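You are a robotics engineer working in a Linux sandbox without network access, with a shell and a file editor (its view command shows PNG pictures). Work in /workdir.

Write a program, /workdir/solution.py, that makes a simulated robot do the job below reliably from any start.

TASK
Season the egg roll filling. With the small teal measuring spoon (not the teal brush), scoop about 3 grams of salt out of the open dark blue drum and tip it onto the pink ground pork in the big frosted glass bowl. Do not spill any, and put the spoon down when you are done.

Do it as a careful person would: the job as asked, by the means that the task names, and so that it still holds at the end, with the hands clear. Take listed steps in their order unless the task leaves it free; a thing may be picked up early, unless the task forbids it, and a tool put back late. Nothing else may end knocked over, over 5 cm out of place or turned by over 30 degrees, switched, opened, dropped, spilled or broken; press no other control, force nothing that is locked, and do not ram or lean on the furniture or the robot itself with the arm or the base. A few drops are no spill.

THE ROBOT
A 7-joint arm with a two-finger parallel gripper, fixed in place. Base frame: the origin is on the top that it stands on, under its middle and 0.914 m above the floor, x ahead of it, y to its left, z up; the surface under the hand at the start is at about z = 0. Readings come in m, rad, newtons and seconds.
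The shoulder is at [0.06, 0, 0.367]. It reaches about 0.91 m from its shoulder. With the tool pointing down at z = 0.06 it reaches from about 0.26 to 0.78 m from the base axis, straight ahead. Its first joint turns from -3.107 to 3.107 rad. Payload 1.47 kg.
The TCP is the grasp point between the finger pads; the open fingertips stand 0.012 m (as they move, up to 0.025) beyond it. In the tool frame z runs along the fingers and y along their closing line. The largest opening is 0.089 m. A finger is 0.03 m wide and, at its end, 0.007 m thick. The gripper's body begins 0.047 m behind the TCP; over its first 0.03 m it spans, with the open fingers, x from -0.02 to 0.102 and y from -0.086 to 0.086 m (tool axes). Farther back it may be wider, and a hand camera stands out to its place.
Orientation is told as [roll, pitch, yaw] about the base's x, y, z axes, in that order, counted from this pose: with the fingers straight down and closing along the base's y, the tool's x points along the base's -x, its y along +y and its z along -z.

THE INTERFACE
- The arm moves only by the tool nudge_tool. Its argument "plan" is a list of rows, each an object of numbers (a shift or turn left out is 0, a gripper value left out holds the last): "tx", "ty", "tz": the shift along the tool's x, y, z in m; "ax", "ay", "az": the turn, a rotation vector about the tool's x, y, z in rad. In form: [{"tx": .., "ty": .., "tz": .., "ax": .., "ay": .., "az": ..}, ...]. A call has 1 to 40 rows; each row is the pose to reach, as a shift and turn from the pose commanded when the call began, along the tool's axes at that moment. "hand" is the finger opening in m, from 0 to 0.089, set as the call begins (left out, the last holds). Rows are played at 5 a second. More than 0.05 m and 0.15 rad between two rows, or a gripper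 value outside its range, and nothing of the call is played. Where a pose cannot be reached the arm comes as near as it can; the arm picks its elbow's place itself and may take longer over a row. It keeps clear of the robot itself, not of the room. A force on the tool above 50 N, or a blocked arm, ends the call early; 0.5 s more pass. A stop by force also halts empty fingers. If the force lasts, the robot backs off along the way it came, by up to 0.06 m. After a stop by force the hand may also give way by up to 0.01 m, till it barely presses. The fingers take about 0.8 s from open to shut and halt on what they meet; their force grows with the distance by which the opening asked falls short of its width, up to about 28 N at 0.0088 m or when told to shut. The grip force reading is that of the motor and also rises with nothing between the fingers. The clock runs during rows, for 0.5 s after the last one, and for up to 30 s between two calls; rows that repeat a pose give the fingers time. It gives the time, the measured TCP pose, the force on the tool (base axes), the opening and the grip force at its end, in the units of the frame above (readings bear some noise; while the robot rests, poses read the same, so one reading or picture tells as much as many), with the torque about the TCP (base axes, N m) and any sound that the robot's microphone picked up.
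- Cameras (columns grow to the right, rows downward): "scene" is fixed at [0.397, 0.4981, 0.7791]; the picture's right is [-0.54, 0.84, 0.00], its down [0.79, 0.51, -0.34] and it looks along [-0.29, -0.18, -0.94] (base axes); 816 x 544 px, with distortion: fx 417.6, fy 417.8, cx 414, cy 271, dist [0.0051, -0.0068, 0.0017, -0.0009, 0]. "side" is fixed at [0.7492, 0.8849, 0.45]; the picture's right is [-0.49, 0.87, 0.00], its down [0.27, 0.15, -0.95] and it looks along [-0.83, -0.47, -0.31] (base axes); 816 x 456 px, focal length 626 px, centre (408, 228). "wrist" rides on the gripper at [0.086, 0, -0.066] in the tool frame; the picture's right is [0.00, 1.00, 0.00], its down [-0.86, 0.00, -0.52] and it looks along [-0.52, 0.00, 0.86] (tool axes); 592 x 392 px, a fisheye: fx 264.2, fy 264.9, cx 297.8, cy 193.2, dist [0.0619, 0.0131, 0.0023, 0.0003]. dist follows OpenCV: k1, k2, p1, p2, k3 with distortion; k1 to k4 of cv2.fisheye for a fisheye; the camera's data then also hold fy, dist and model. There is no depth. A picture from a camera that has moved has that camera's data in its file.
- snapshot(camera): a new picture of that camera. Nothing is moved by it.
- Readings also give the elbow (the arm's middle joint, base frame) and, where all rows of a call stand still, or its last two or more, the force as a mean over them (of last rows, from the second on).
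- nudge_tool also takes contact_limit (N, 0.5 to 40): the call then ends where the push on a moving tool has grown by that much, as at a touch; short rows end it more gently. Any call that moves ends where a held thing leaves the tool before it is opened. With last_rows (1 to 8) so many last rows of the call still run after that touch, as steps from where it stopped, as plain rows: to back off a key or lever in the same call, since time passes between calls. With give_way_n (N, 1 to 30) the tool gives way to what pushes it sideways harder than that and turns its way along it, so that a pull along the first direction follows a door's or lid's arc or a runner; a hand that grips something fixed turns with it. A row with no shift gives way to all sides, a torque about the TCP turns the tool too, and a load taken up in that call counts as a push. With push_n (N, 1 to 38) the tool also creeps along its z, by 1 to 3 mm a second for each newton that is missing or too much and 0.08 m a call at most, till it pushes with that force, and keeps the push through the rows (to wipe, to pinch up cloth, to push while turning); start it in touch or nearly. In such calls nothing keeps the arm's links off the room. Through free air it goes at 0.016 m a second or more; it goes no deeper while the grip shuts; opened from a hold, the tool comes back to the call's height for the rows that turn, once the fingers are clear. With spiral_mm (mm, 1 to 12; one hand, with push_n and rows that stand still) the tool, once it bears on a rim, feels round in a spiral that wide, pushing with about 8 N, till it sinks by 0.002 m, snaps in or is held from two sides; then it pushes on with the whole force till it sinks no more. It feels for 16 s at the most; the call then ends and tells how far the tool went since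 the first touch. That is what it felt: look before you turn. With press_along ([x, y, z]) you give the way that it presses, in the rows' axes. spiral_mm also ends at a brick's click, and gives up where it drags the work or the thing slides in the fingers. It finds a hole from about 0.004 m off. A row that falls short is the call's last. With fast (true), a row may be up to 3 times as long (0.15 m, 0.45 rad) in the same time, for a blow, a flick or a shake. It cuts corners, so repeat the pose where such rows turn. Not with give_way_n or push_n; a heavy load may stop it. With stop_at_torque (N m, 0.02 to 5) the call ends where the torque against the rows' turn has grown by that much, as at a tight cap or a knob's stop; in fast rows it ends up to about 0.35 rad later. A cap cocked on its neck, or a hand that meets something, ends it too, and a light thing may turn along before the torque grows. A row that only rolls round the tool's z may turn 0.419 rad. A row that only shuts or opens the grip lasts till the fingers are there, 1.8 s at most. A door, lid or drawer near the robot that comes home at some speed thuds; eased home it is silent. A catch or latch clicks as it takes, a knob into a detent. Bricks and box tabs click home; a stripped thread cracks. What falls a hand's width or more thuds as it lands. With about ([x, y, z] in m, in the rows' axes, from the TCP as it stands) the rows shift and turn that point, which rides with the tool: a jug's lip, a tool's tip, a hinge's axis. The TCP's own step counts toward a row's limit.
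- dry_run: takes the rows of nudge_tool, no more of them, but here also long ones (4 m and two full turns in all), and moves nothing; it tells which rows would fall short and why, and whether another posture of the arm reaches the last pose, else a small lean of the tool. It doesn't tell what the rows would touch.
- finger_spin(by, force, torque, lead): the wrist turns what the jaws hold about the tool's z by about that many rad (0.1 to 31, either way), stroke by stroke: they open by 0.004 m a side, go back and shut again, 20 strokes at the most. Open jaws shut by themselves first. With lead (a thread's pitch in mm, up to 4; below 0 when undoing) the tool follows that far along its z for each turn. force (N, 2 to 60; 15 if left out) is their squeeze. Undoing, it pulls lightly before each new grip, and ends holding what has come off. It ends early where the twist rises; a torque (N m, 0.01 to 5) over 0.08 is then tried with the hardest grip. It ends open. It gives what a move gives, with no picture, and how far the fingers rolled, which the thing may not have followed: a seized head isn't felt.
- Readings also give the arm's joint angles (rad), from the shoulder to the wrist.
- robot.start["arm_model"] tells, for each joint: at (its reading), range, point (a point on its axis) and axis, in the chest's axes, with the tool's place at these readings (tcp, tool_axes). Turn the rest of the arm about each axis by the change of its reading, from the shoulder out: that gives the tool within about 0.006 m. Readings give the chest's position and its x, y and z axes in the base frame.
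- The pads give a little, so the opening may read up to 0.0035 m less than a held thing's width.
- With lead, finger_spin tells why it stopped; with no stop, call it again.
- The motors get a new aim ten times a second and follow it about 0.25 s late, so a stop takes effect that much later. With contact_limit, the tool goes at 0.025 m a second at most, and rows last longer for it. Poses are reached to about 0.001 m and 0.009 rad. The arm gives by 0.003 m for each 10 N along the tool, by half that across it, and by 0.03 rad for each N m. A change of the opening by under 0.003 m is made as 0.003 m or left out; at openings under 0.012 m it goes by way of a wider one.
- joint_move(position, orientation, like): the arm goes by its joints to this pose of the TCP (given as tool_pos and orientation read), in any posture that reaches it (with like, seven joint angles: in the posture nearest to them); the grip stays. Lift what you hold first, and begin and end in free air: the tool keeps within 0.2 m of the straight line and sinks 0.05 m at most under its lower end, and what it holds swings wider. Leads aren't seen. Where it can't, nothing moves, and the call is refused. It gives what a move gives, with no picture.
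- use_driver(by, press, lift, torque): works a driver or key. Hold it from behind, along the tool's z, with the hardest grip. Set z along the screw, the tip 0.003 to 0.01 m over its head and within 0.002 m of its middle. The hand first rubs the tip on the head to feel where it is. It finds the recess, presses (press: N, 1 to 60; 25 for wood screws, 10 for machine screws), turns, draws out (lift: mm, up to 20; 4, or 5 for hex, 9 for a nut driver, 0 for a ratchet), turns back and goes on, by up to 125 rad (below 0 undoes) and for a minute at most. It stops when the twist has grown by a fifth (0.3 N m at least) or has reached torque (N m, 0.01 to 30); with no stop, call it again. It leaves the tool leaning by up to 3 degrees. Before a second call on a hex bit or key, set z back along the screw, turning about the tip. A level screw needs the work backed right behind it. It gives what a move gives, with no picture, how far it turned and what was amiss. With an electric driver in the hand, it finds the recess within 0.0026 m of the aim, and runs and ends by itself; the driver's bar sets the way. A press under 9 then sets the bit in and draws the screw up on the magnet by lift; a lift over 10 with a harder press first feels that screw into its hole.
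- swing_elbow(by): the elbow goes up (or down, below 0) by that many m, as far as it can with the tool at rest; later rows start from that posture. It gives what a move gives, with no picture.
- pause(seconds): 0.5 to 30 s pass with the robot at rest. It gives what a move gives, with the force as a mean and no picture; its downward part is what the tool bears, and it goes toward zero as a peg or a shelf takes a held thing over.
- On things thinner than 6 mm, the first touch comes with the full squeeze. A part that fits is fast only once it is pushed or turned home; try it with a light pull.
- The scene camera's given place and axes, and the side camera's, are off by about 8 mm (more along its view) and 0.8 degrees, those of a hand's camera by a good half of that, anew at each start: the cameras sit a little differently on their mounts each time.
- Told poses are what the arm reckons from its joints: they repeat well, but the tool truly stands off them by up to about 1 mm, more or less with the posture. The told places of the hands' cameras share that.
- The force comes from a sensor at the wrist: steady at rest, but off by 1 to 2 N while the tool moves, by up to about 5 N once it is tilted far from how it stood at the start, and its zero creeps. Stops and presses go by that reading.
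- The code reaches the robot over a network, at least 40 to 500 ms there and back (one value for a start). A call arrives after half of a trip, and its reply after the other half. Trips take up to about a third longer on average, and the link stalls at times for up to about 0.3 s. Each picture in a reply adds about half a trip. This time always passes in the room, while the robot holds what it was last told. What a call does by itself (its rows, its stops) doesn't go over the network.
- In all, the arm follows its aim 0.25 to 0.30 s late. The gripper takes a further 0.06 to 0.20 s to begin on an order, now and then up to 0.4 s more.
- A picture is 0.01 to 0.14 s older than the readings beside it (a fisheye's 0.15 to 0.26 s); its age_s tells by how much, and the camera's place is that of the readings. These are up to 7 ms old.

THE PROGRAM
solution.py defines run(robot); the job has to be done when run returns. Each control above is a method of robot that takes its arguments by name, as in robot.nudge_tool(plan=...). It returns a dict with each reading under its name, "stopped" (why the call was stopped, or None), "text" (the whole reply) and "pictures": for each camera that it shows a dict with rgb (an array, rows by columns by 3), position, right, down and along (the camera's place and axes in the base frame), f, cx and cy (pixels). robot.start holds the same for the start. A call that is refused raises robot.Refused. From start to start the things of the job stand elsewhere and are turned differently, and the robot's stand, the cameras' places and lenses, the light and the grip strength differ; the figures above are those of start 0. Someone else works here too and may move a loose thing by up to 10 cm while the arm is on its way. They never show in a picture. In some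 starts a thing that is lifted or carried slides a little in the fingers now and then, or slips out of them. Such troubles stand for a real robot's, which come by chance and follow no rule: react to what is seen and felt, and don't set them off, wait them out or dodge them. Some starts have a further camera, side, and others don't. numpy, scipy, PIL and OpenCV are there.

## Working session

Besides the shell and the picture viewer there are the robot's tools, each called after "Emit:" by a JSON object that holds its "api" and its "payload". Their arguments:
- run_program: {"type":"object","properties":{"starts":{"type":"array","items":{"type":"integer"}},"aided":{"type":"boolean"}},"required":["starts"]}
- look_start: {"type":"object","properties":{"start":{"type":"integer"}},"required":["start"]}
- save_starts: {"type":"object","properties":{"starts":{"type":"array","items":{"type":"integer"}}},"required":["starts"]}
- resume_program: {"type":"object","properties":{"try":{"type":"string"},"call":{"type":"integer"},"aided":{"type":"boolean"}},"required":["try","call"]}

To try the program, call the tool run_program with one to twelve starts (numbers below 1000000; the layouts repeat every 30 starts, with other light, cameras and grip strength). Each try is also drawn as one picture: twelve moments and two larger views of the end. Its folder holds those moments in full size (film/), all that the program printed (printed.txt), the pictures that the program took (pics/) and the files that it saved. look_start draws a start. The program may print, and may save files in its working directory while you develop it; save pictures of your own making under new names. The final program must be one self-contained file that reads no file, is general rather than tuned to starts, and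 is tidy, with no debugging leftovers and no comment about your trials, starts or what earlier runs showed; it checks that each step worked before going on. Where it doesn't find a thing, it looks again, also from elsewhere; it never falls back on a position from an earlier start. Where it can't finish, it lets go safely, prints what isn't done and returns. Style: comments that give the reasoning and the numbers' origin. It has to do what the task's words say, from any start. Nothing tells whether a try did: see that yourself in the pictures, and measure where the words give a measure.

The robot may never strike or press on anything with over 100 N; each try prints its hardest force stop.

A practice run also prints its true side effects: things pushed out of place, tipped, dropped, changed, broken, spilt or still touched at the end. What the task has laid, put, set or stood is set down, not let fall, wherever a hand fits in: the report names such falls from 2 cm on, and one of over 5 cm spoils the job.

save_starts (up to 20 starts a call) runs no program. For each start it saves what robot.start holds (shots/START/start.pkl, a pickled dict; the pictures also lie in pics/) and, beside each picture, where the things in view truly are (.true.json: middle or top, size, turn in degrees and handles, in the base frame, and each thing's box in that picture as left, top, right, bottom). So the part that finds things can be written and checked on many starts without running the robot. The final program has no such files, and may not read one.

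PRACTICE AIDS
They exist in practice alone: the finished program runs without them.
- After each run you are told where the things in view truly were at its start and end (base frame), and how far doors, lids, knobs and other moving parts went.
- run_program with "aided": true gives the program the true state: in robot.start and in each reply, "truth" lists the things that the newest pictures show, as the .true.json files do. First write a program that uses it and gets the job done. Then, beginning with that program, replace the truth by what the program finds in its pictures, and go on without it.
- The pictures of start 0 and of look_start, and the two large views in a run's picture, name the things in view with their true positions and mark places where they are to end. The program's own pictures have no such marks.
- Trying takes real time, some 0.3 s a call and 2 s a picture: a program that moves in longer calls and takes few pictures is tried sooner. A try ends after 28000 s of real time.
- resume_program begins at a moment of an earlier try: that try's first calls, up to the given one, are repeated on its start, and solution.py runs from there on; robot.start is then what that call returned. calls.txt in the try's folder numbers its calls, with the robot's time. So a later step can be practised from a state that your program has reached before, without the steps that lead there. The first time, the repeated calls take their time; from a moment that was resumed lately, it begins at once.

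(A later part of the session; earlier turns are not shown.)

```bash
cd /workdir && cat src/g_room.py src/h_plan.py
```

```text
# ------------------------------------------------------------------ the counter and what is on it

# Sizes of the two vessels, measured in stereo pictures; both rims are level circles.
DRUM_RADIUS, DRUM_TOP = 0.045, 0.128
BOWL_RADIUS, BOWL_TOP = 0.168, 0.141
FOOD_RADIUS, FOOD_TOP = 0.125, 0.115


def rim_near(views, guess, radius, z, half):
    """The middle of the level circle near the guess that the views' edges follow best, and how well.

    Each edge votes with its direction alone, so the faint rim of the glass counts like any other.
    At the rim's height only the rim falls in the same place in all views."""
    cell = radius / 45 if radius < 0.1 else 0.0015
    grid = plane_grid(guess, half + radius + 4 * cell, cell, z)
    votes, count = np.zeros(grid.shape[:2], complex), np.zeros(grid.shape[:2])
    for view in views:
        flat, valid = view.sample(grid, view.grey)
        light = np.log(flat + 10.0)
        slope = sum(ndimage.gaussian_filter(light, 1.0, order) * unit for order, unit in (((1, 0), 1), ((0, 1), 1j)))
        valid = ndimage.binary_erosion(valid, iterations=3, border_value=1)
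        votes += valid * slope ** 2 / (np.abs(slope) ** 2 + 0.02 ** 2)
        count += valid
    votes /= np.maximum(count, 1)
    ring = plane_grid([0, 0], radius + 4 * cell, cell, 0) @ [1, 1j, 0]
    weight = np.exp(-0.5 * ((np.abs(ring) - radius) / (1.2 * cell)) ** 2)
    fit = fftconvolve(votes, weight * np.exp(-2j * np.angle(ring)) / weight.sum(), "valid").real
    peak = np.unravel_index(fit.argmax(), fit.shape)
    return level(np.add(guess[:2], (np.array(peak) - len(fit) // 2) * cell), 0.0), fit.max()


class Room:
    """Heights over the counter, from stereo pairs, and how far any point is from what stands there."""

    CELL = 0.005
    FLAT = 0.007   # m: the stereo heights of the bare counter stay under this

    def __init__(self, stations, centre):
        self.views = [view for station in stations for view in station]
        self.grid = plane_grid(centre, 1.25, self.CELL, 0.0)
        pairs = [pair for station in stations for pair in zip(station, station[1:] + station)]
        self.eyes, self.clouds = [a.pose.p for a, _ in pairs], [stereo_points(a, b) for a, b in pairs]
        self.heights = self.tops(self.clouds)
        self.floor = self.tops([cloud[cloud[:, 2] < 0.035] for cloud in self.clouds])   # under overhangs too

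    def index(self, points):
        return (np.asarray(points)[..., :2] - self.grid[0, 0, :2]) / self.CELL

    def cells(self, points):
        return tuple(np.clip(np.rint(self.index(points)).astype(int), 0, len(self.grid) - 1).T)

    def ceilings(self):
        """How high each spot can be at most, as lines of sight of two clouds have passed over it."""
        levels = np.arange(0.02, 0.37, 0.02)
        passes = np.zeros(levels.shape + self.heights.shape, np.uint8)
        for eye, cloud in zip(self.eyes, self.clouds):
            for layer, z in zip(passes, levels):
                rays = cloud[cloud[:, 2] < z - 0.015] - eye
                layer[self.cells(eye + rays * (z - eye[2]) / rays[:, 2:])] += 1
        passes[-1] = 2
        return ndimage.grey_opening(levels[(passes >= 2).argmax(0)], 5) - 0.03   # tall things are 25 mm wide

    def tops(self, clouds):
        """The height that two clouds, and a third of all that saw the spot, reach; -1 where unseen."""
        layers = np.full((len(clouds),) + self.grid.shape[:2], -1, np.float32)
        for layer, points in zip(layers, clouds):
            np.maximum.at(layer, self.cells(points), points[:, 2])
        rank = np.maximum(1, (layers > -1).sum(0) // 3)
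        tops = np.take_along_axis(-np.sort(-layers, 0), rank[None], 0)[0]
        usual = ndimage.median_filter(tops, 3)
        return np.where((usual < tops) | (tops == -1), usual, tops)   # lone spikes are mismatches

    def distances(self, place):
        return np.linalg.norm(self.grid[..., :2] - place[:2], axis=2)

    def share(self, inner, outer, low, high):
        """For each spot, the share of a ring about it that has heights between low and high."""
        ring = np.linalg.norm(plane_grid([0, 0], outer, self.CELL, 0), axis=2)
        ring = (ring >= inner) & (ring <= outer)
        return fftconvolve((self.heights > low) & (self.heights < high), ring / ring.sum(), "same")

    def peaks(self, score, least):
        """The places of the best scores, at least 0.1 m apart."""
        places = []
        while score.max() > least and len(places) < 5:
            places.append(self.grid[np.unravel_index(score.argmax(), score.shape)])
            score = np.where(self.distances(places[-1]) < 0.1, 0, score)
        return places

    def nearest_views(self, place, count=6):
        return sorted(self.views, key=lambda view: apart(view.pose.p, place))[:count]

    def bowl_guesses(self):
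        """Places with a wide heap of food just under the height of the bowl's rim."""
        return self.peaks(self.share(0, FOOD_RADIUS - 0.01, 0.09, 0.15) - self.share(0, BOWL_RADIUS, 0.16, 1), 0.3)

    def drum_guesses(self):
        """Places with a small raised floor, the salt, that stand clear of other tall things."""
        return self.peaks(self.share(0, 0.035, 0.05, 0.135) - self.share(0.06, 0.08, 0.05, 1), 0.4)

    def vessel(self, guesses, radius, top):
        """The guess, refined, at which a rim of that size is. True rims fit by 0.5 to 0.8, others by under 0.3."""
        fits = [rim_near(self.nearest_views(guess), guess, radius, top, 0.02 + radius / 4) for guess in guesses]
        return max(((fit, place) for place, fit in fits if fit > 0.4), key=lambda pair: pair[0], default=(0, None))[1]

    def salt_level(self, drum):
        return float(np.median(self.heights[(self.distances(drum) < 0.03) & (self.heights > 0)]))

    def take_out(self, spoon):
        """Clears the spoon from the map, down to what lies round it."""
        covered = np.zeros(self.heights.shape, np.uint8)
        cv2.fillPoly(covered, [np.rint(self.index(spoon.apply(OUTLINE))[:, ::-1]).astype(np.int32)], 1)
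        near = ndimage.distance_transform_edt(covered == 0) * self.CELL < 0.012
        for heights in (self.heights, self.floor):
            heights[near & (heights < spoon.p[2] + 0.008)] = max(spoon.p[2] - CUP_DEPTH - 0.004, 0)

    def carry_over(self, old, new, radius):
        """Follows a vessel that someone has moved."""
        spots = np.argwhere(self.distances(old) < radius + 0.012)
        tops = self.heights[tuple(spots.T)]
        self.heights[tuple(spots.T)] = 0.02
        moved = tuple((spots + np.rint((new - old)[:2] / self.CELL).astype(int)).T)
        self.heights[moved] = np.maximum(self.heights[moved], tops)

    def settle(self, bowl, drum, centre):
        """Works out the distance to the nearest thing, and to the edge of the bare counter.

        Stereo sees the glass badly, and the hand may have to reach under its rim. So the bowl
        goes in as a solid of its own, by its outline as seen from the side."""
        heights = self.heights.copy()
        # What was not seen, and the top of what is tall, counts as high as it could be.
        unsure = (heights == -1) | (heights > 0.1)
        heights[unsure] = np.maximum(heights, np.maximum(self.ceilings(), self.FLAT))[unsure]
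        for place, radius, top in ((np.zeros(2), 0.2, 0.12), (bowl, FOOD_RADIUS, 0.15)):   # the robot's stand, the food
            heights[(self.distances(place) < radius) & (heights > top)] = top
        under_rim = (self.distances(bowl) >= FOOD_RADIUS) & (self.distances(bowl) < BOWL_RADIUS + 0.015)
        heights[under_rim] = np.where(self.floor > -1, self.floor, 0.017)[under_rim]
        heights[self.distances(drum) < DRUM_RADIUS + self.CELL / 2] = DRUM_TOP
        self.bare = ndimage.distance_transform_edt(np.abs(heights) < self.FLAT - 0.002) * self.CELL
        self.used = heights

        self.corner = np.maximum(np.rint(self.index(centre)).astype(int) - 125, 0)
        part = tuple(slice(first, first + 250) for first in self.corner)
        z = np.arange(0, 0.36, self.CELL)
        wall = np.interp(z, (0.016, 0.04, 0.07, 0.1, BOWL_TOP), (0.07, 0.1, 0.125, 0.146, BOWL_RADIUS))
        solid = (self.distances(bowl)[part][..., None] < wall + 0.005) & (z < BOWL_TOP + 0.005)
        solid |= (heights[part][..., None] > np.maximum(z - self.CELL / 2, self.FLAT))
        self.field = (ndimage.distance_transform_edt(~solid) * self.CELL).astype(np.float32)

    def clearance(self, points):
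        """Distance of each point from all that stands on the counter; the counter itself aside."""
        where = np.concatenate([self.index(points) - self.corner, points[..., 2:] / self.CELL], -1)
        inside = ndimage.map_coordinates(self.field, np.moveaxis(where, -1, 0), order=1, mode="nearest")
        return np.maximum(inside, points[..., 2] - 0.36)

    def bare_round(self, points):
        """How far the bare counter reaches round each point."""
        return ndimage.map_coordinates(self.bare, np.moveaxis(self.index(points), -1, 0), order=0)


def pork_spot(views, bowl):
    """The middle of the pork, or None.

    Colour casts and glare can make the pork white, so it is told from its neighbours: on the
    scale from green (scallion) to purple (onion) it lies between them, and it is the one wide,
    even patch there."""
    cell = 0.002
    grid = plane_grid(bowl, BOWL_RADIUS, cell, FOOD_TOP)
    food = np.linalg.norm(grid[..., :2] - bowl[:2], axis=2) < FOOD_RADIUS - 0.005
    total, count = np.zeros(food.shape), np.zeros(food.shape)
    for view in views:
        flat, valid = view.sample(grid)
        valid &= food
        if valid.sum() > 0.7 * food.sum():
            r, g, b = cv2.GaussianBlur(flat.astype(np.float32), (0, 0), 2).transpose(2, 0, 1)
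            purple = (b - g + 0.2 * (r - g)) / (r + g + b + 30)
            low, middle, high = np.percentile(purple[valid], (15, 50, 85))
            total += valid * (purple - middle) / (high - low + 1e-6)
            count += valid
    if not count.any():
        return None
    purple = total / np.maximum(count, 1)
    disc = np.linalg.norm(plane_grid([0, 0], 0.05, cell, 0), axis=2) <= 0.05   # the pork is 0.11 m wide
    even = max((fftconvolve((count > 0) * np.maximum(1 - np.abs(purple - tone) / 0.6, 0), disc / disc.sum(), "same")
                for tone in np.percentile(purple[count > 0], (25, 35, 45, 55))), key=np.max)
    return grid[even > even.max() - 0.02].mean(0) if even.max() > 0.6 else None


# ------------------------------------------------------------------ planning

HELD_GAP = 0.016
PEEP_GAP = 0.045   # open enough for the camera to see the spoon between the fingers
TIPPED = rad(138)   # the grains cling: most leave at 110 degrees, the last at 135
SCOOP_DIPS = ((rad(55), 0.0), (rad(38), 0.3))   # with their costs; the flatter one reaches farther
DEEPEST = 0.018

Task = namedtuple("Task", "poses cost note")   # poses of the tool, the first one in free air
Plan = namedtuple("Plan", "merit lead task posture end")   # lead: the way to the task, None for a swing
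Grasp = namedtuple("Grasp", "back azimuth lean roll")   # back from the cup; azimuth from the spoon's


def tool_azimuth(pose):
    return azimuth_of(pose.R[:, 1]) + np.pi / 2


def grasp_gap(grasp):
    """An opening with 5 mm to spare on each side: a wider one needs more room for its fingers."""
    return 0.011 + (handle_width(grasp.back) if grasp.back else 2 * CUP_RADIUS)


def grasp_pose(spoon, grasp):
    """The tool with the lowest corner of its pads beside the grasped spot, on what bears the spoon."""
    R = tool_axes(azimuth_of(spoon.R[:, 0]) + grasp.azimuth, grasp.lean, grasp.roll)
    gap = grasp_gap(grasp)
    corner = R @ [-0.013 * np.clip(grasp.lean / rad(15), -1, 1), 0, fingertip(gap)]
    lowest = (np.vstack(finger_parts(gap)) @ R[2]).min()
    ground = max(spoon.apply(SPOON_BODY)[:, 2].min(), 0)
    return Pose(level(spoon.apply([-grasp.back, 0, 0]) - corner, ground - lowest), R)


def trailed(spoon, shift):
    """Poses of the spoon while its cup is drawn along the counter and the handle trails behind."""
    path = [spoon]
    for _ in range(10):
        cup = path[-1].p + shift / 10
        path.append(Pose(cup, spoon_axes(azimuth_of(cup - path[-1].apply([-HANDLE_END, 0, 0])), REST_DIP)))
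    return path


def scoop_path(drum, salt, azimuth, dip, depth):
    """Poses of the spoon for a stroke across the drum with the cup's middle that deep in the salt.

    It goes in steeply, as the handle has to pass the near rim, moves towards the far wall and
    levels out while it rises. That heaps the grains at the lip, so it then tilts back, which
    rolls them to the middle. It begins and ends level over the drum."""
    first, last, slope = (np.interp(dip, rad([38, 55]), pair)
                          for pair in ((0.013, -0.003), (0.024, 0.016), rad([35, 42])))
    keys = [(0.0, DRUM_TOP + 0.035, 0), (first - 0.008, salt + 0.018, dip), (first, salt - depth + 0.004, dip),
            (last, salt - depth, slope), (last + 0.002, salt + 0.002, rad(33)), (0.02, salt + 0.017, rad(22)),
            (0.016, DRUM_TOP + 0.004, rad(10)), (0.005, DRUM_TOP + 0.02, 0), (0.0, DRUM_TOP + 0.04, rad(-20)),
            (0.0, DRUM_TOP + 0.045, rad(-20)), (0.0, DRUM_TOP + 0.035, 0)]
    return [Pose(level(drum + ahead * heading(azimuth), z), spoon_axes(azimuth, down)) for ahead, z, down in keys]


class Planner:
    """Finds ways for the tool that are clear of the room and that the arm can follow."""

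    def __init__(self, model, room):
        self.model, self.room = model, room
        self.body = np.vstack(body_parts())

    def room_left(self, poses, gap, hold=None):
        """What is left between the hand and the room on this way, beyond a margin that is 2 mm
        for fingers and spoon, which have to come close to things, and 6 mm for the rest."""
        poses = poses[:1] + fill_in(poses, 0.015, 0.1)
        p, R = np.array([pose.p for pose in poses]), np.array([pose.R.T for pose in poses])
        near = np.vstack((finger_parts(gap) if gap is not None else finger_parts(HELD_GAP)[2::3])
                         + ([hold.apply(SPOON_BODY)] if hold else []))
        near, body = near @ R + p[:, None], self.body @ R + p[:, None]
        if body[..., 2].min() < 0.01:
            return -1.0
        return min(self.room.clearance(near).min() - 0.002, self.room.clearance(body).min() - 0.006)

    def forearm_clear(self, track):
        """For each path of a track, whether the forearm (0.06 m thick at most) stays off the room."""
        steps, paths = track[::3].shape[:2]
        joints = self.model.forward(track[::3].reshape(-1, 7))[2]
        axis = np.concatenate([np.linspace(joints[:, a], joints[:, b], 6) for a, b in ((3, 5), (5, 6))])
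        return (self.room.clearance(axis) > 0.07).all(0).reshape(steps, paths).all(0)

    def transits(self, a, b, gap, hold):
        """Ways from a to b, turning either way round, each at the lowest height that is clear."""
        shoulder = self.model.shoulder
        short = wrap(tool_azimuth(b) - tool_azimuth(a))
        rest = turn_vector(a.R.T @ turn(-UP * short) @ b.R)
        bearing = azimuth_of(a.p - shoulder)
        sweep = wrap(azimuth_of(b.p - shoulder) - bearing)
        ways = []
        for swing in (short, short - np.copysign(2 * np.pi, short)):
            if abs(swing) > rad(300):
                continue
            shares = np.linspace(0, 1, 2 + int(max(abs(swing), 3 * abs(sweep)) / 0.7))
            radii = np.linspace(apart(a.p, shoulder), apart(b.p, shoulder), len(shares))
            across = [Pose(shoulder + radius * heading(bearing + share * sweep),
                           turn(UP * swing * share) @ a.R @ turn(rest * share))
                      for share, radius in zip(shares, radii)]
            for z in np.arange(max(a.p[2], b.p[2]), TRAVEL + 0.06, 0.03):
                way = [pose.at_height(z) for pose in across]
                if self.room_left(way, gap, hold) > 0.022:
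                    ways.append(way)
                    break
        return ways

    def rank(self, leads, tasks, starts):
        """Plans for those of the ways that can be followed from their postures, the best first."""
        if not tasks:
            return []
        track, freedom = self.model.trace(np.array(starts), [(lead or []) + task.poses
                                                             for lead, task in zip(leads, tasks)])
        travel = np.abs(np.diff(track, axis=0)).max(2).sum(0)
        usable = (freedom > 0.05) & self.forearm_clear(track)
        flipped = track[-1, :, 5] < -0.7   # a wrist bent backwards has little range left for the work
        merit = np.minimum(freedom, 0.45) - 0.02 * travel - 0.15 * flipped
        plans = [Plan(merit[i] - tasks[i].cost, leads[i], tasks[i], starts[i], track[-1, i])
                 for i in np.flatnonzero(usable)]
        return sorted(plans, key=lambda plan: -plan.merit)

    def by_transit(self, tasks, pose, posture, gap, hold):
        """Plans that carry the tool from the pose to a task on a path of our own."""
        pairs = [([pose] + way, task) for task in tasks for way in self.transits(pose, task.poses[0], gap, hold)]
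        return self.rank([lead for lead, _ in pairs], [task for _, task in pairs], [posture] * len(pairs))

    def by_swing(self, tasks):
        """Plans that begin high above a task, in whichever posture suits it."""
        if not tasks:
            return []
        tasks = [task._replace(poses=[task.poses[0].at_height(max(TRAVEL, task.poses[0].p[2]))] + task.poses)
                 for task in tasks]
        seeds = np.array([self.model.seeds(task.poses[0].p) for task in tasks])
        owner = np.repeat(np.arange(len(tasks)), seeds.shape[1])
        q, there = self.model.solve(seeds.reshape(-1, 7), np.array([tasks[i].poses[0].p for i in owner]),
                                    np.array([tasks[i].poses[0].R for i in owner]), 30, ease=0.3)
        kept = np.flatnonzero(there & (np.abs(q[:, 2]) < 1.2) & (q[:, 1] > -1.2))   # elbow up
        kept = kept[np.argsort(np.abs(q[kept, 2]))]   # of like postures, keep the most upright
        kept = kept[np.unique(np.column_stack([owner, np.rint(q[:, 4:] / 1.5)])[kept], axis=0, return_index=True)[1]]
        return self.rank([None] * len(kept), [tasks[i] for i in owner[kept]], q[kept])

    def approaches(self, pose, gap, hold, cost, note):
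        """Tasks that come down on a pose at the counter: from straight above, or at a slant from
        the side. Their last 25 mm are straight down."""
        if self.room_left([pose, pose.shifted(0.025 * UP)], gap, hold) < 0:
            return []
        tasks = []
        for aside in (0.0, 0.06, 0.12):
            for way in rad(np.arange(0, 360 if aside else 1, 45)):
                entry = pose.shifted(0.13 * UP + aside * heading(way))
                poses = [entry, pose.shifted(0.025 * UP), pose]
                left = self.room_left(poses, gap, hold)
                if left > 0 and self.room_left([entry.at_height(TRAVEL), entry], PEEP_GAP, hold) > 0.005:
                    tasks.append(Task(poses, cost + aside + 25 * max(0.012 - left, 0), note))
            if tasks and apart(pose.p, self.model.shoulder) > 0.3:   # nearer, the arm may need a slant
                break
        return sorted(tasks, key=lambda task: task.cost)[:8]

    def grasps(self, spoon, choices):
        """Tasks that take the lying spoon by one of the choices, which are pairs of grasp and cost."""
        tasks = []
        for grasp, cost in choices:
            pose = grasp_pose(spoon, grasp)
            tasks += self.approaches(pose, grasp_gap(grasp), pose.inv() @ spoon, cost, grasp)
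        return sorted(tasks, key=lambda task: task.cost)[:120]

    def grasp_room(self, spoon, choices):
        """The most room that one of the grasps has round the lying spoon."""
        return max(self.room_left([grasp_pose(spoon, grasp)], grasp_gap(grasp)) for grasp, _ in choices)

    def slides(self, spoon, choices):
        """Tasks that draw the spoon, by a corner of the shut fingers in its cup, to where one of the
        grasps has room. The cup is round, so the hand may lean any way that is free."""
        goals = []
        for length, way in product((0.03, 0.05, 0.075, 0.1), rad(np.arange(0, 360, 22.5))):
            path = trailed(spoon, length * heading(way))
            swept = np.array([pose.apply(SPOON_BODY) for pose in path[1:]])
            left = self.grasp_room(path[-1], choices) if self.room.clearance(swept).min() > 0.003 else -1
            if left > 0.004:
                rough = self.room.bare_round(np.array([pose.p for pose in path[1:]])).min() < 0.01
                goals.append((2 * length + 20 * max(0.02 - left, 0) + 0.3 * rough, path[-1]))
        tasks = []
        for azimuth, lean, roll in product(rad(np.arange(0, 360, 10)), rad([55, 42, -35]), rad([0, -15, 15])):
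            R = tool_axes(azimuth, lean, roll)
            pose = Pose(spoon.p - 0.009 * UP - R @ [-0.015 * np.sign(lean), 0, fingertip(0)], R)
            for task in self.approaches(pose, 0.0, None, 0.4 * abs(roll), None)[:2]:
                for cost, goal in sorted(goals, key=lambda pair: pair[0])[:8]:
                    after = [pose.shifted(goal.p - spoon.p + z * UP) for z in (0, 0.13)]
                    if self.room_left([pose] + after, 0.0) > 0:
                        tasks.append(Task(task.poses + after, task.cost + cost, goal))
        return sorted(tasks, key=lambda task: task.cost)[:120]

    def resting_places(self, near, azimuth):
        """Poses for the spoon with 2 cm of bare counter all round, with a cost; the nearest first."""
        spots = plane_grid(near, 0.4, 0.025, CUP_DEPTH).reshape(-1, 3)
        places = []
        for swing in rad(np.arange(-180, 180, 30)):
            R = spoon_axes(azimuth + swing, REST_DIP)
            cups = spots + 0.05 * heading(azimuth + swing)
            free = self.room.bare_round(cups[:, None] + OUTLINE[::4] @ R.T).min(1) >= 0.02
            places += [(2 * apart(spot, near) + 0.06 * abs(swing), Pose(cup, R))
                       for spot, cup in zip(spots[free], cups[free])]
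        return sorted(places, key=lambda place: place[0])

    def scoops(self, drum, salt, hold):
        """Tasks that scoop at the greatest depth, one for each azimuth and dip that is clear."""
        tasks = []
        for azimuth, (dip, cost) in product(rad(np.arange(0, 360, 15)), SCOOP_DIPS):
            poses = [spoon @ hold.inv() for spoon in scoop_path(drum, salt, azimuth, dip, DEEPEST)]
            if self.room_left(poses, None) > 0.006:
                tasks.append(Task(poses, cost, (azimuth, dip)))
        return tasks

    def tips(self, target, highest, hold, pose, posture):
        """Plans that carry the level spoon over the target and turn it over about its cup.

        The turn ends with the camera under the hand, where the hand has to rise least."""
        tasks = []
        for azimuth, swing in product(tool_azimuth(pose) + rad(np.arange(-160, 161, 40)),
                                      rad([-130, -90, -50, -15, 15, 50, 90, 130, 180])):
            first = spoon_axes(azimuth)
            last = spoon_axes(azimuth + swing + np.pi, TIPPED)
            spoons = fill_in([Pose(target, first), Pose(target, last)], 1, 0.25)
            poses = [spoon @ hold.inv() for spoon in [Pose(target, first)] + spoons]
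            for rise in np.arange(0, highest - target[2], 0.01):
                raised = [pose.shifted(rise * UP) for pose in poses]
                if self.room_left(raised[::-2], HELD_GAP, hold) > 0.012:
                    tasks.append(Task(raised, 4 * rise, None))
                    break
        return self.by_transit(tasks, pose, posture, HELD_GAP, hold)
```

```bash
cd /workdir && cat src/i_job.py; cat tr.py mk.py ed.py
```

```text
# ------------------------------------------------------------------ the job

OPEN = 0.089
CARRY = 0.025   # m in 0.2 s: gentle enough to keep the grains in the cup
WANTED, EMPTY = 3.0, 0.35   # g; a glint in the empty cup can pass for one grain
GRAIN = 0.28   # g: 50 grains weigh 14 g on the kitchen scale
GUARD = 6.0   # N: well over the sensor's 2 N of error in motion, and too little to shift the bowl

# Grasps to work with. The camera faces the cup, so that it can count the salt, and the hand leans
# back over the handle, so that it needn't point upwards to tip the cup over.
WORK_LEANS = ((rad(45), 0.0), (rad(53), 0.05), (rad(60), 0.15), (rad(37), 0.2), (rad(30), 0.3))
WORK_SPOTS = ((0.075, 0.0), (0.085, 0.1))
# Any sound grasp, just to move the spoon. Only near the cup is it high enough for a rolled hand.
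ANY_GRASPS = [(Grasp(back, rad(flip), rad(lean), rad(roll)), 0.02 * abs(roll) + 3 * abs(back - 0.05) + 0.002 * abs(lean))
              for back in (0.0, 0.03, 0.05, 0.07, 0.09) for flip in (0, 180) for lean in (-40, -20, 0, 20, 40, 55)
              for roll in ((0, -10, 10) if back < 0.06 else (0,))]


class Lost(Trouble):
    """The spoon has left the fingers."""


class Job:
    def __init__(self, robot):
        self.robot, self.arm = robot, Arm(robot)
        self.mount = Pose(np.zeros(3), np.eye(3))
        self.stations = []
        self.room = self.planner = None
        self.bowl = self.pork = self.drum = self.salt = None
        self.spoon = None     # its pose while it lies
        self.hold = None      # its pose in the tool frame while it is held
        self.way_out = None   # the pose in free air from which the hand came down to the counter
        self.choices = None   # the grasps that are fit for scooping
        self.view = None      # the latest picture of the spoon
        self.load = 0.0       # grams in the cup
        self.given = 0.0      # grams on the pork

    # -- moving and looking

    def go(self, poses, **options):
        stopped = self.arm.move(poses, **options)
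        self.check_hold(stopped)
        if stopped:
            raise Trouble(f"the arm was stopped: {stopped}")
        if not self.arm.is_at(poses[-1], 0.008):
            raise Trouble("the arm fell short of its way")

    def check_hold(self, stopped=None):
        if self.hold and (self.arm.gap < 0.005 or "left the tool" in (stopped or "")):
            self.spoon, self.hold = (self.arm.pose @ self.hold).at_height(CUP_DEPTH), None
            self.load = 0.0
            raise Lost("the spoon slipped out of the fingers")

    def back_out(self):
        """Leaves the counter the way the hand came."""
        if self.way_out:
            self.go([self.arm.pose.shifted(0.02 * UP), self.way_out], step=0.015)
            self.way_out = None

    def rise(self):
        self.back_out()
        if self.arm.pose.p[2] < TRAVEL - 0.01:
            self.go([self.arm.pose.at_height(TRAVEL)])

    def begin(self, plans):
        """Goes to the start of the first of the plans that the arm agrees to, and gives that plan."""
        for plan in islice(plans, 10):
            if plan.lead is None:
                self.rise()
                there = self.arm.swing_to(plan.task.poses[0], plan.posture)
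                self.check_hold(self.arm.reading["stopped"])
                if there and self.arm.can_follow(plan.task.poses):
                    self.go(plan.task.poses[1:2])
                    return plan._replace(task=plan.task._replace(poses=plan.task.poses[1:]))
            elif self.arm.can_follow(plan.lead + plan.task.poses):
                self.go(plan.lead + plan.task.poses[:1], step=CARRY, turn_step=0.1)
                return plan
        return None

    def look(self):
        self.arm.reading = self.robot.pause(seconds=0.5)   # pictures are up to 0.26 s old
        view = View(self.robot.snapshot(camera="wrist")["pictures"]["wrist"], self.mount)
        view.hide([self.arm.pose.apply(part) for part in finger_parts(self.arm.gap) + body_parts()[:1]])
        return view

    # -- finding the things

    def station(self, target, swivel):
        """Three pictures from 0.47 m above the target, or from as near to that as is easy to reach."""
        self.rise()
        if self.arm.gap < OPEN - 0.01:
            self.arm.set_gap(OPEN)
        model = self.arm.model
        bearing = azimuth_of(target - model.shoulder)
        eye = level(model.shoulder + np.clip(apart(target, model.shoulder), 0.36, 0.73) * heading(bearing), 0.47)
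        facing = bearing + swivel
        # The camera looks 31 degrees back from the fingers; they would hide what lies further back.
        R = tool_axes(facing, rad(17) + np.arctan2((target - eye) @ heading(facing), 0.42))
        poses = [Pose(eye + 0.04 * heading(facing + a) - R @ CAMERA, R) for a in rad([0, 120, 240])]
        q, there = model.solve(np.vstack([self.arm.joints, model.seeds(eye)]), poses[0].p, R, 30, ease=0.3)
        if not there.any() or not self.arm.swing_to(poses[0], min(q[there], key=lambda a: np.abs(a[2::2]).sum())):
            return []
        views = [self.look()]
        for pose in poses[1:]:
            self.arm.move([pose])
            views.append(self.look())
        return views

    def lookouts(self, first):
        """Places to look from: the first one, then others ever further round the robot."""
        shoulder = self.arm.model.shoulder
        return [first] + [shoulder + reach * heading(azimuth_of(first - shoulder) + rad(swing))
                          for swing in (25, -25, 65, -65, 110, -110, 155, -155) for reach in (0.33, 0.7)]

    def survey(self):
        """Looks round till pork, drum and spoon are found, each in pictures from right above it.

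        Four stations at least make a clean map. The hand faces another way at each of them,
        which lets align tell the camera's mount."""
        lookouts = self.lookouts(self.arm.pose.p if self.spoon is None else self.spoon.p)
        self.stations, visited, found = [], [], []
        while True:
            wanted = found + self.hunches() + (lookouts if len(found) < 3 or len(self.stations) < 4 else [])
            wanted = [place for place in wanted if all(apart(place, seen) > 0.15 for seen in visited)]
            if not wanted:
                break
            visited.append(wanted[0])
            if views := self.station(wanted[0], (-0.5, 0.5, 0.0)[len(self.stations) % 3]):
                self.stations.append(views)
                self.mount = align([view for views in self.stations[-5:] for view in views], self.mount, True)
                found = self.find_things()
        if len(found) < 3:
            names = [name for name in ("pork", "drum", "spoon") if getattr(self, name) is None]
            raise Trouble("could not find the " + " or the ".join(names))
        self.salt = self.room.salt_level(self.drum)
        self.room.take_out(self.spoon)
        self.settle()

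    def hunches(self):
        """Places where the map so far shows something like a vessel that is still missing."""
        if not self.stations:
            return []
        return ((self.room.bowl_guesses()[:3] if self.pork is None else [])
                + (self.room.drum_guesses()[:2] if self.drum is None else []))

    def find_spoon_again(self):
        """Looks for the spoon where it should lie, and then from higher up and from elsewhere."""
        self.back_out()
        self.arm.set_gap(PEEP_GAP)
        seen = self.sight_lying_spoon()
        for number, place in enumerate(self.lookouts(self.spoon.p)):
            if seen is None and (views := self.station(place, (0.0, 0.5, -0.5)[number % 3])):
                align(views, self.mount, False)
                seen = find_spoon(views)
        if seen is None:
            raise Trouble("could not find the spoon again")
        self.spoon = seen
        self.arm.set_gap(PEEP_GAP)

    def find_things(self):
        self.room = room = Room(self.stations, self.arm.model.shoulder)
        self.bowl = room.vessel(room.bowl_guesses(), BOWL_RADIUS, BOWL_TOP)
        self.drum = room.vessel(room.drum_guesses(), DRUM_RADIUS, DRUM_TOP)
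        self.pork = None if self.bowl is None else pork_spot(room.nearest_views(self.bowl), self.bowl)
        self.spoon = find_spoon(room.views[-9:])
        return [place for place in (self.pork, self.drum, self.spoon and self.spoon.p) if place is not None]

    def settle(self):
        self.room.settle(self.bowl, self.drum, (self.bowl + self.drum + self.spoon.p) / 3)
        self.planner = Planner(self.arm.model, self.room)

    def sight_spoon(self, guess, slack):
        """The spoon's pose near the guess in a new picture, or None if it isn't there."""
        self.view = self.look()
        fits = []
        for slide in (0, -0.012, 0.012, -0.025, 0.025):
            fits.append(fit_spoon([self.view], guess.shifted(slide * guess.R[:, 0]), np.array(slack)))
            if fits[-1][1][0] > 0.85:
                break
        pose, (share,) = max(fits, key=lambda fit: fit[1][0])
        return pose if share > 0.6 else None

    def sight_lying_spoon(self):
        return self.sight_spoon(self.spoon, [0.01, 0.01, 0.002, 0.01, 0.01, 0.1])

    def check_spoon_in_hand(self):
        """Measures how the spoon sits now, as it may slide in the fingers. Gives how far the cup moved."""
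        self.check_hold()
        expected = self.arm.pose @ self.hold
        seen = self.sight_spoon(expected, [0.01, 0.003, 0.004, 0.03, 0.08, 0.03])
        self.check_hold()
        if seen is None:
            raise Trouble("the spoon isn't where it should be in the fingers")
        self.hold = self.arm.pose.inv() @ seen
        return np.linalg.norm(seen.p - expected.p)

    # -- taking the spoon and putting it down

    def work_grasps(self):
        """The grasps, with their costs, with which the arm can scoop in the drum."""
        choices = []
        for (lean, lean_cost), (back, back_cost) in product(WORK_LEANS, WORK_SPOTS):
            grasp = Grasp(back, 0.0, lean, 0.0)
            hold = grasp_pose(self.spoon, grasp).inv() @ self.spoon
            plans = self.planner.by_swing(self.planner.scoops(self.drum, self.salt, hold))
            if plans:
                choices.append((grasp, lean_cost + back_cost + 0.4 - plans[0].merit))
        if not choices:
            raise Trouble("the drum is out of reach")
        least = min(cost for _, cost in choices)
        return [(grasp, cost - least) for grasp, cost in choices]

    def touch_down(self, pose):
        """Goes straight down to about the pose till it touches. Gives how much higher that was."""
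        self.go([pose.shifted(0.01 * UP)], step=0.005, contact_limit=GUARD)
        stopped = self.arm.move([pose.shifted(-0.008 * UP)], step=0.002, contact_limit=3)
        self.check_hold(stopped)
        return self.arm.pose.p[2] - pose.p[2]

    def pick(self, plan):
        """From the start of a grasping plan: takes the spoon. False if it has moved or is missed."""
        grasp, pose = plan.task.note, plan.task.poses[-1]
        for height in (None, 0.025):
            if height:
                self.arm.set_gap(grasp_gap(grasp))
                self.way_out = plan.task.poses[0]
                self.go([pose.shifted(height * UP)], contact_limit=GUARD)
            seen = self.sight_lying_spoon()
            if seen is None or np.linalg.norm(grasp_pose(seen, grasp).p - plan.task.poses[-1].p) > 0.012:
                return False
            self.spoon, pose = seen, grasp_pose(seen, grasp)
        self.go([pose.shifted(0.025 * UP)])
        if self.touch_down(pose) > 0.007:   # a finger stands on something
            return False
        self.go([self.arm.pose.shifted(0.001 * UP)])   # just off the counter; the tips come forward as they shut
        self.arm.set_gap(0.0)
        if abs(self.arm.gap + 0.011 - grasp_gap(grasp)) > 0.005:
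            self.arm.set_gap(grasp_gap(grasp))
            return False
        self.hold = self.arm.pose.inv() @ self.spoon
        self.back_out()
        return True

    def slide(self, plan):
        """From the start of a sliding plan: draws the spoon out. False if it has moved meanwhile."""
        entry, hover, pose, drawn, exit_pose = plan.task.poses
        seen = self.sight_lying_spoon()
        if seen is None or apart(seen.p, self.spoon.p) > 0.01:
            return False
        self.arm.set_gap(0.0)
        self.way_out = entry
        self.go([hover.shifted(seen.p - self.spoon.p)], contact_limit=GUARD)
        self.touch_down(pose.shifted(seen.p - self.spoon.p))
        self.go([self.arm.pose.shifted(0.0015 * UP)])
        self.arm.move([drawn.at_height(self.arm.pose.p[2])], step=0.005, contact_limit=GUARD)
        self.way_out, self.spoon = exit_pose, plan.task.note
        return True

    def put_down(self, choices=None):
        """Lays the spoon on the nearest bare counter; given grasps, where one of them is easy."""
        gap = self.arm.gap + 0.011
        held = self.arm.pose @ self.hold
        places = self.planner.resting_places(held.apply([-0.05, 0, 0]), azimuth_of(held.R[:, 0]))
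        tasks, plans = [], []
        for cost, place in places:
            if choices:
                grasps = (self.planner.grasp_room(place, choices[:1]) > 0.012
                          and self.planner.by_swing(self.planner.grasps(place, choices[:2])))
                if not grasps or grasps[0].merit < 0.1:
                    continue
                cost = cost / 2 - grasps[0].merit
            tasks += self.planner.approaches(place @ self.hold.inv(), gap, self.hold, cost, place)[:1]
            if len(tasks) == 30:
                plans, tasks = self.plans_for(tasks), []
                if plans:
                    break
        plan = self.begin(plans or self.plans_for(tasks))
        if plan is None:
            raise Trouble("found no place to put the spoon down")
        self.way_out, hover, pose = plan.task.poses
        self.go([hover], contact_limit=GUARD)
        self.touch_down(pose)
        self.spoon, self.hold = self.arm.pose @ self.hold, None
        self.arm.set_gap(gap)
        self.back_out()

    def plans_for(self, tasks, least=-np.inf):
        """Plans of at least that merit to get to one of the tasks. The spoon is carried low and
        direct where the arm can; while there is salt in it, the posture is kept."""
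        plans = []
        if self.load < EMPTY:
            plans += self.planner.by_swing(tasks)
        if self.hold or self.load >= EMPTY:
            plans += self.planner.by_transit(tasks, self.arm.pose, self.arm.joints, self.arm.gap, self.hold)
        return sorted((plan for plan in plans if plan.merit > least),
                      key=lambda plan: 0.25 * (plan.lead is None) - plan.merit)

    def take_spoon(self):
        """Gets the spoon into a working grasp, moving it first if it lies too tight for one."""
        self.choices = self.choices or self.work_grasps()
        self.arm.set_gap(PEEP_GAP)
        for _ in range(8):
            grasps, slides = self.planner.grasps, self.planner.slides
            if plan := self.begin(self.plans_for(grasps(self.spoon, self.choices), -0.15)):
                if self.pick(plan):
                    self.check_spoon_in_hand()
                    return
            elif plan := self.begin(self.plans_for(grasps(self.spoon, ANY_GRASPS), -0.2)):
                if self.pick(plan):
                    self.put_down(self.choices)
            elif plan := self.begin(self.plans_for(slides(self.spoon, ANY_GRASPS[::3]))):
                self.slide(plan)
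            else:
                raise Trouble("the hand can't get at the spoon")
            self.find_spoon_again()
        raise Trouble("could not get hold of the spoon")

    def renew_grasp(self, least):
        """Lays the spoon down, salt and all, and takes it anew if less than that much of its
        handle is left before the pads. Gives whether it did.

        The handle tapers towards the cup, so each slide brings the cup nearer to the fingers."""
        if -self.hold.inv().apply([-0.013, 0, fingertip(HELD_GAP)])[0] > least:
            return False
        self.put_down(self.choices)
        self.find_spoon_again()
        self.take_spoon()
        return True

    # -- the salt

    def weigh(self):
        """Grams of salt in the level cup, as counted in a new picture."""
        self.check_spoon_in_hand()
        self.load = GRAIN * count_grains(self.view, self.arm.pose @ self.hold)
        return self.load

    def follow(self, place, radius, top):
        """From over a vessel: how far it stands from the place where it was, as someone may have moved it."""
        for _ in range(3):
            self.check_spoon_in_hand()
            seen, fit = rim_near([self.view], place, radius, top, 0.11)
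            if fit > 0.3:
                return seen - place
            self.go([self.arm.pose.shifted(0.07 * UP)], step=CARRY)
        raise Trouble("the drum or the bowl is no longer where it was")

    def tips_on_pork(self, pose, posture):
        return self.planner.tips(level(self.pork, BOWL_TOP + 0.03), 0.3, self.hold, pose, posture)

    def tips_in_drum(self, pose, posture):
        return self.planner.tips(level(self.drum, DRUM_TOP + 0.027), 0.2, self.hold, pose, posture)

    def go_to_drum(self):
        """Brings the spoon over the drum, in a posture from which the arm can also tip it out
        on the pork and back into the drum. Gives the azimuth and dip of the strokes."""
        for _ in range(3):
            plans = self.plans_for(self.planner.scoops(self.drum, self.salt, self.hold))
            ends = ((plan, plan.task.poses[-1], plan.end) for plan in plans[:24])
            plan = self.begin(plan for plan, *end in ends if self.tips_on_pork(*end) and self.tips_in_drum(*end))
            if plan is None:
                break
            planned = self.hold
            shift = self.follow(self.drum, DRUM_RADIUS, DRUM_TOP)
            self.room.carry_over(self.drum, self.drum + shift, DRUM_RADIUS)
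            self.drum = self.drum + shift
            if np.linalg.norm(shift) < 0.008 and np.linalg.norm(self.hold.p - planned.p) < 0.012:
                return plan.task.note
            self.settle()
        raise Trouble("found no way to scoop")

    def turn_over(self, plan):
        """From the start of a tipping plan: empties the cup, and comes back level."""
        poses = plan.task.poses
        for shake in (0.0, 0.006, 0.012):
            self.go(poses[1:] + [poses[-1].shifted(z * shake * UP) for z in (1, 0, 1, 0, 0)], step=0.018, turn_step=0.13)
            self.go(poses[-2::-1], step=0.025, turn_step=0.13)
            if self.weigh() < EMPTY:
                return
        raise Trouble("salt sticks in the spoon")

    def return_salt(self):
        plan = self.begin(self.tips_in_drum(self.arm.pose, self.arm.joints))
        if plan is None:
            raise Trouble("found no way to tip the salt back")
        self.turn_over(plan)

    def measure_out(self):
        """Strokes through the salt, each time a little deeper, till the cup holds the amount.

        What is in the cup stays there in a stroke, and 1 mm more depth adds about 1 g."""
        stroke, depth, slack = None, 0.003, 0.35
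        for _ in range(40):
            if self.renew_grasp(0.05) or stroke is None:
                stroke = self.go_to_drum()
            self.load = max(self.load, WANTED)   # till it is weighed
            self.go([spoon @ self.hold.inv() for spoon in scoop_path(self.drum, self.salt, *stroke, depth)],
                    step=0.005, turn_step=0.08, contact_limit=2 * GUARD)
            missing = WANTED - self.weigh()
            print(f"stroke {depth:.4f} {self.load:.2f}", end="; ")
            if abs(missing + 0.08) < slack:
                return
            if missing > 0:
                depth = min(depth + max(0.0006 * (missing - 0.4), 0.0002), DEEPEST)
            else:
                self.return_salt()
                stroke, depth, slack = None, depth + 0.0005 * missing, min(slack + 0.08, 0.6)
        raise Trouble("could not measure out the salt")

    def sprinkle(self):
        """Carries the level spoon over the pork and empties it there."""
        for _ in range(4):
            plan = self.begin(self.tips_on_pork(self.arm.pose, self.arm.joints))
            if plan is None:
                break
            planned = self.hold
            shift = self.follow(self.bowl, BOWL_RADIUS, BOWL_TOP)
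            print("bowl", round(rim_near([self.view], self.bowl, BOWL_RADIUS, BOWL_TOP, 0.11)[1], 2), (self.arm.pose @ self.hold).p.round(3),
                  round(GRAIN * count_grains(self.view, self.arm.pose @ self.hold), 2), end="; ")
            if np.linalg.norm(shift) > 0.012:
                self.room.carry_over(self.bowl, self.bowl + shift, BOWL_RADIUS)
                self.bowl, self.pork = self.bowl + shift, self.pork + shift
                self.settle()
            elif self.arm.is_at(plan.task.poses[0]) and np.linalg.norm(self.hold.p - planned.p) < 0.006:
                self.given = self.load
                return self.turn_over(plan)
        raise Trouble("found no way to tip the salt on the pork")

    # -- the whole

    def season(self):
        self.survey()
        for _ in range(5):
            try:
                if not self.given:
                    self.take_spoon()
                    self.measure_out()
                    self.renew_grasp(0.06)
                    self.sprinkle()
                    self.put_down()
                self.find_spoon_again()
                return self.rise()
            except Lost as lost:
                print(lost)
                self.find_spoon_again()
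        raise Trouble("the spoon keeps slipping")


def run(robot):
    job = Job(robot)
    try:
        job.season()
        print(f"About {job.given:.1f} g of salt are on the pork, and the spoon is put down.")
    except Trouble as trouble:
        print(trouble)
def trace(cls,name):
    f=getattr(cls,name)
    def g(self,*a,**k):
        try: r=f(self,*a,**k)
        except Trouble as e:
            print(f"{self.arm.reading['t']:.0f} {name} !{e}",end='; ');raise
        x=r
        if isinstance(r,Plan): x=(round(float(r.merit),2),'swing' if r.lead is None else 'tr',np.round(r.task.note,2).tolist() if isinstance(r.task.note,tuple) else r.task.note and r.task.note.p.round(3).tolist())
        elif isinstance(r,(float,np.ndarray)): x=np.round(r,4).tolist()
        if r is False and name=='renew_grasp': return r
        if name=='check_spoon_in_hand':
            if r<0.002: return r
        print(f"{self.arm.reading['t']:.0f} {name} {'' if x is None else x}",end='; ')
        return r
    setattr(cls,name,g)
for n in ('survey','begin','pick','slide','put_down','touch_down','check_spoon_in_hand','follow','turn_over','renew_grasp','find_spoon_again'): trace(Job,n)
import sys,glob
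S=''.join(open(f).read() for f in sorted(glob.glob('/workdir/src/[a-z]_*.py')))
for f in sys.argv[1:]: S+='\n\n'+open(f).read()
compile(S,'s','exec');open('/workdir/solution.py','w').write(S)
def sub(p,*pairs):
    s=open(p).read()
    for a,b in pairs:
        if isinstance(a,tuple): i=s.index(a[0]);j=s.index(a[1],i) if a[1] else len(s);s=s[:i]+b+s[j:]
        else:
            assert a in s,a
            s=s.replace(a,b)
    open(p,'w').write(s)
```

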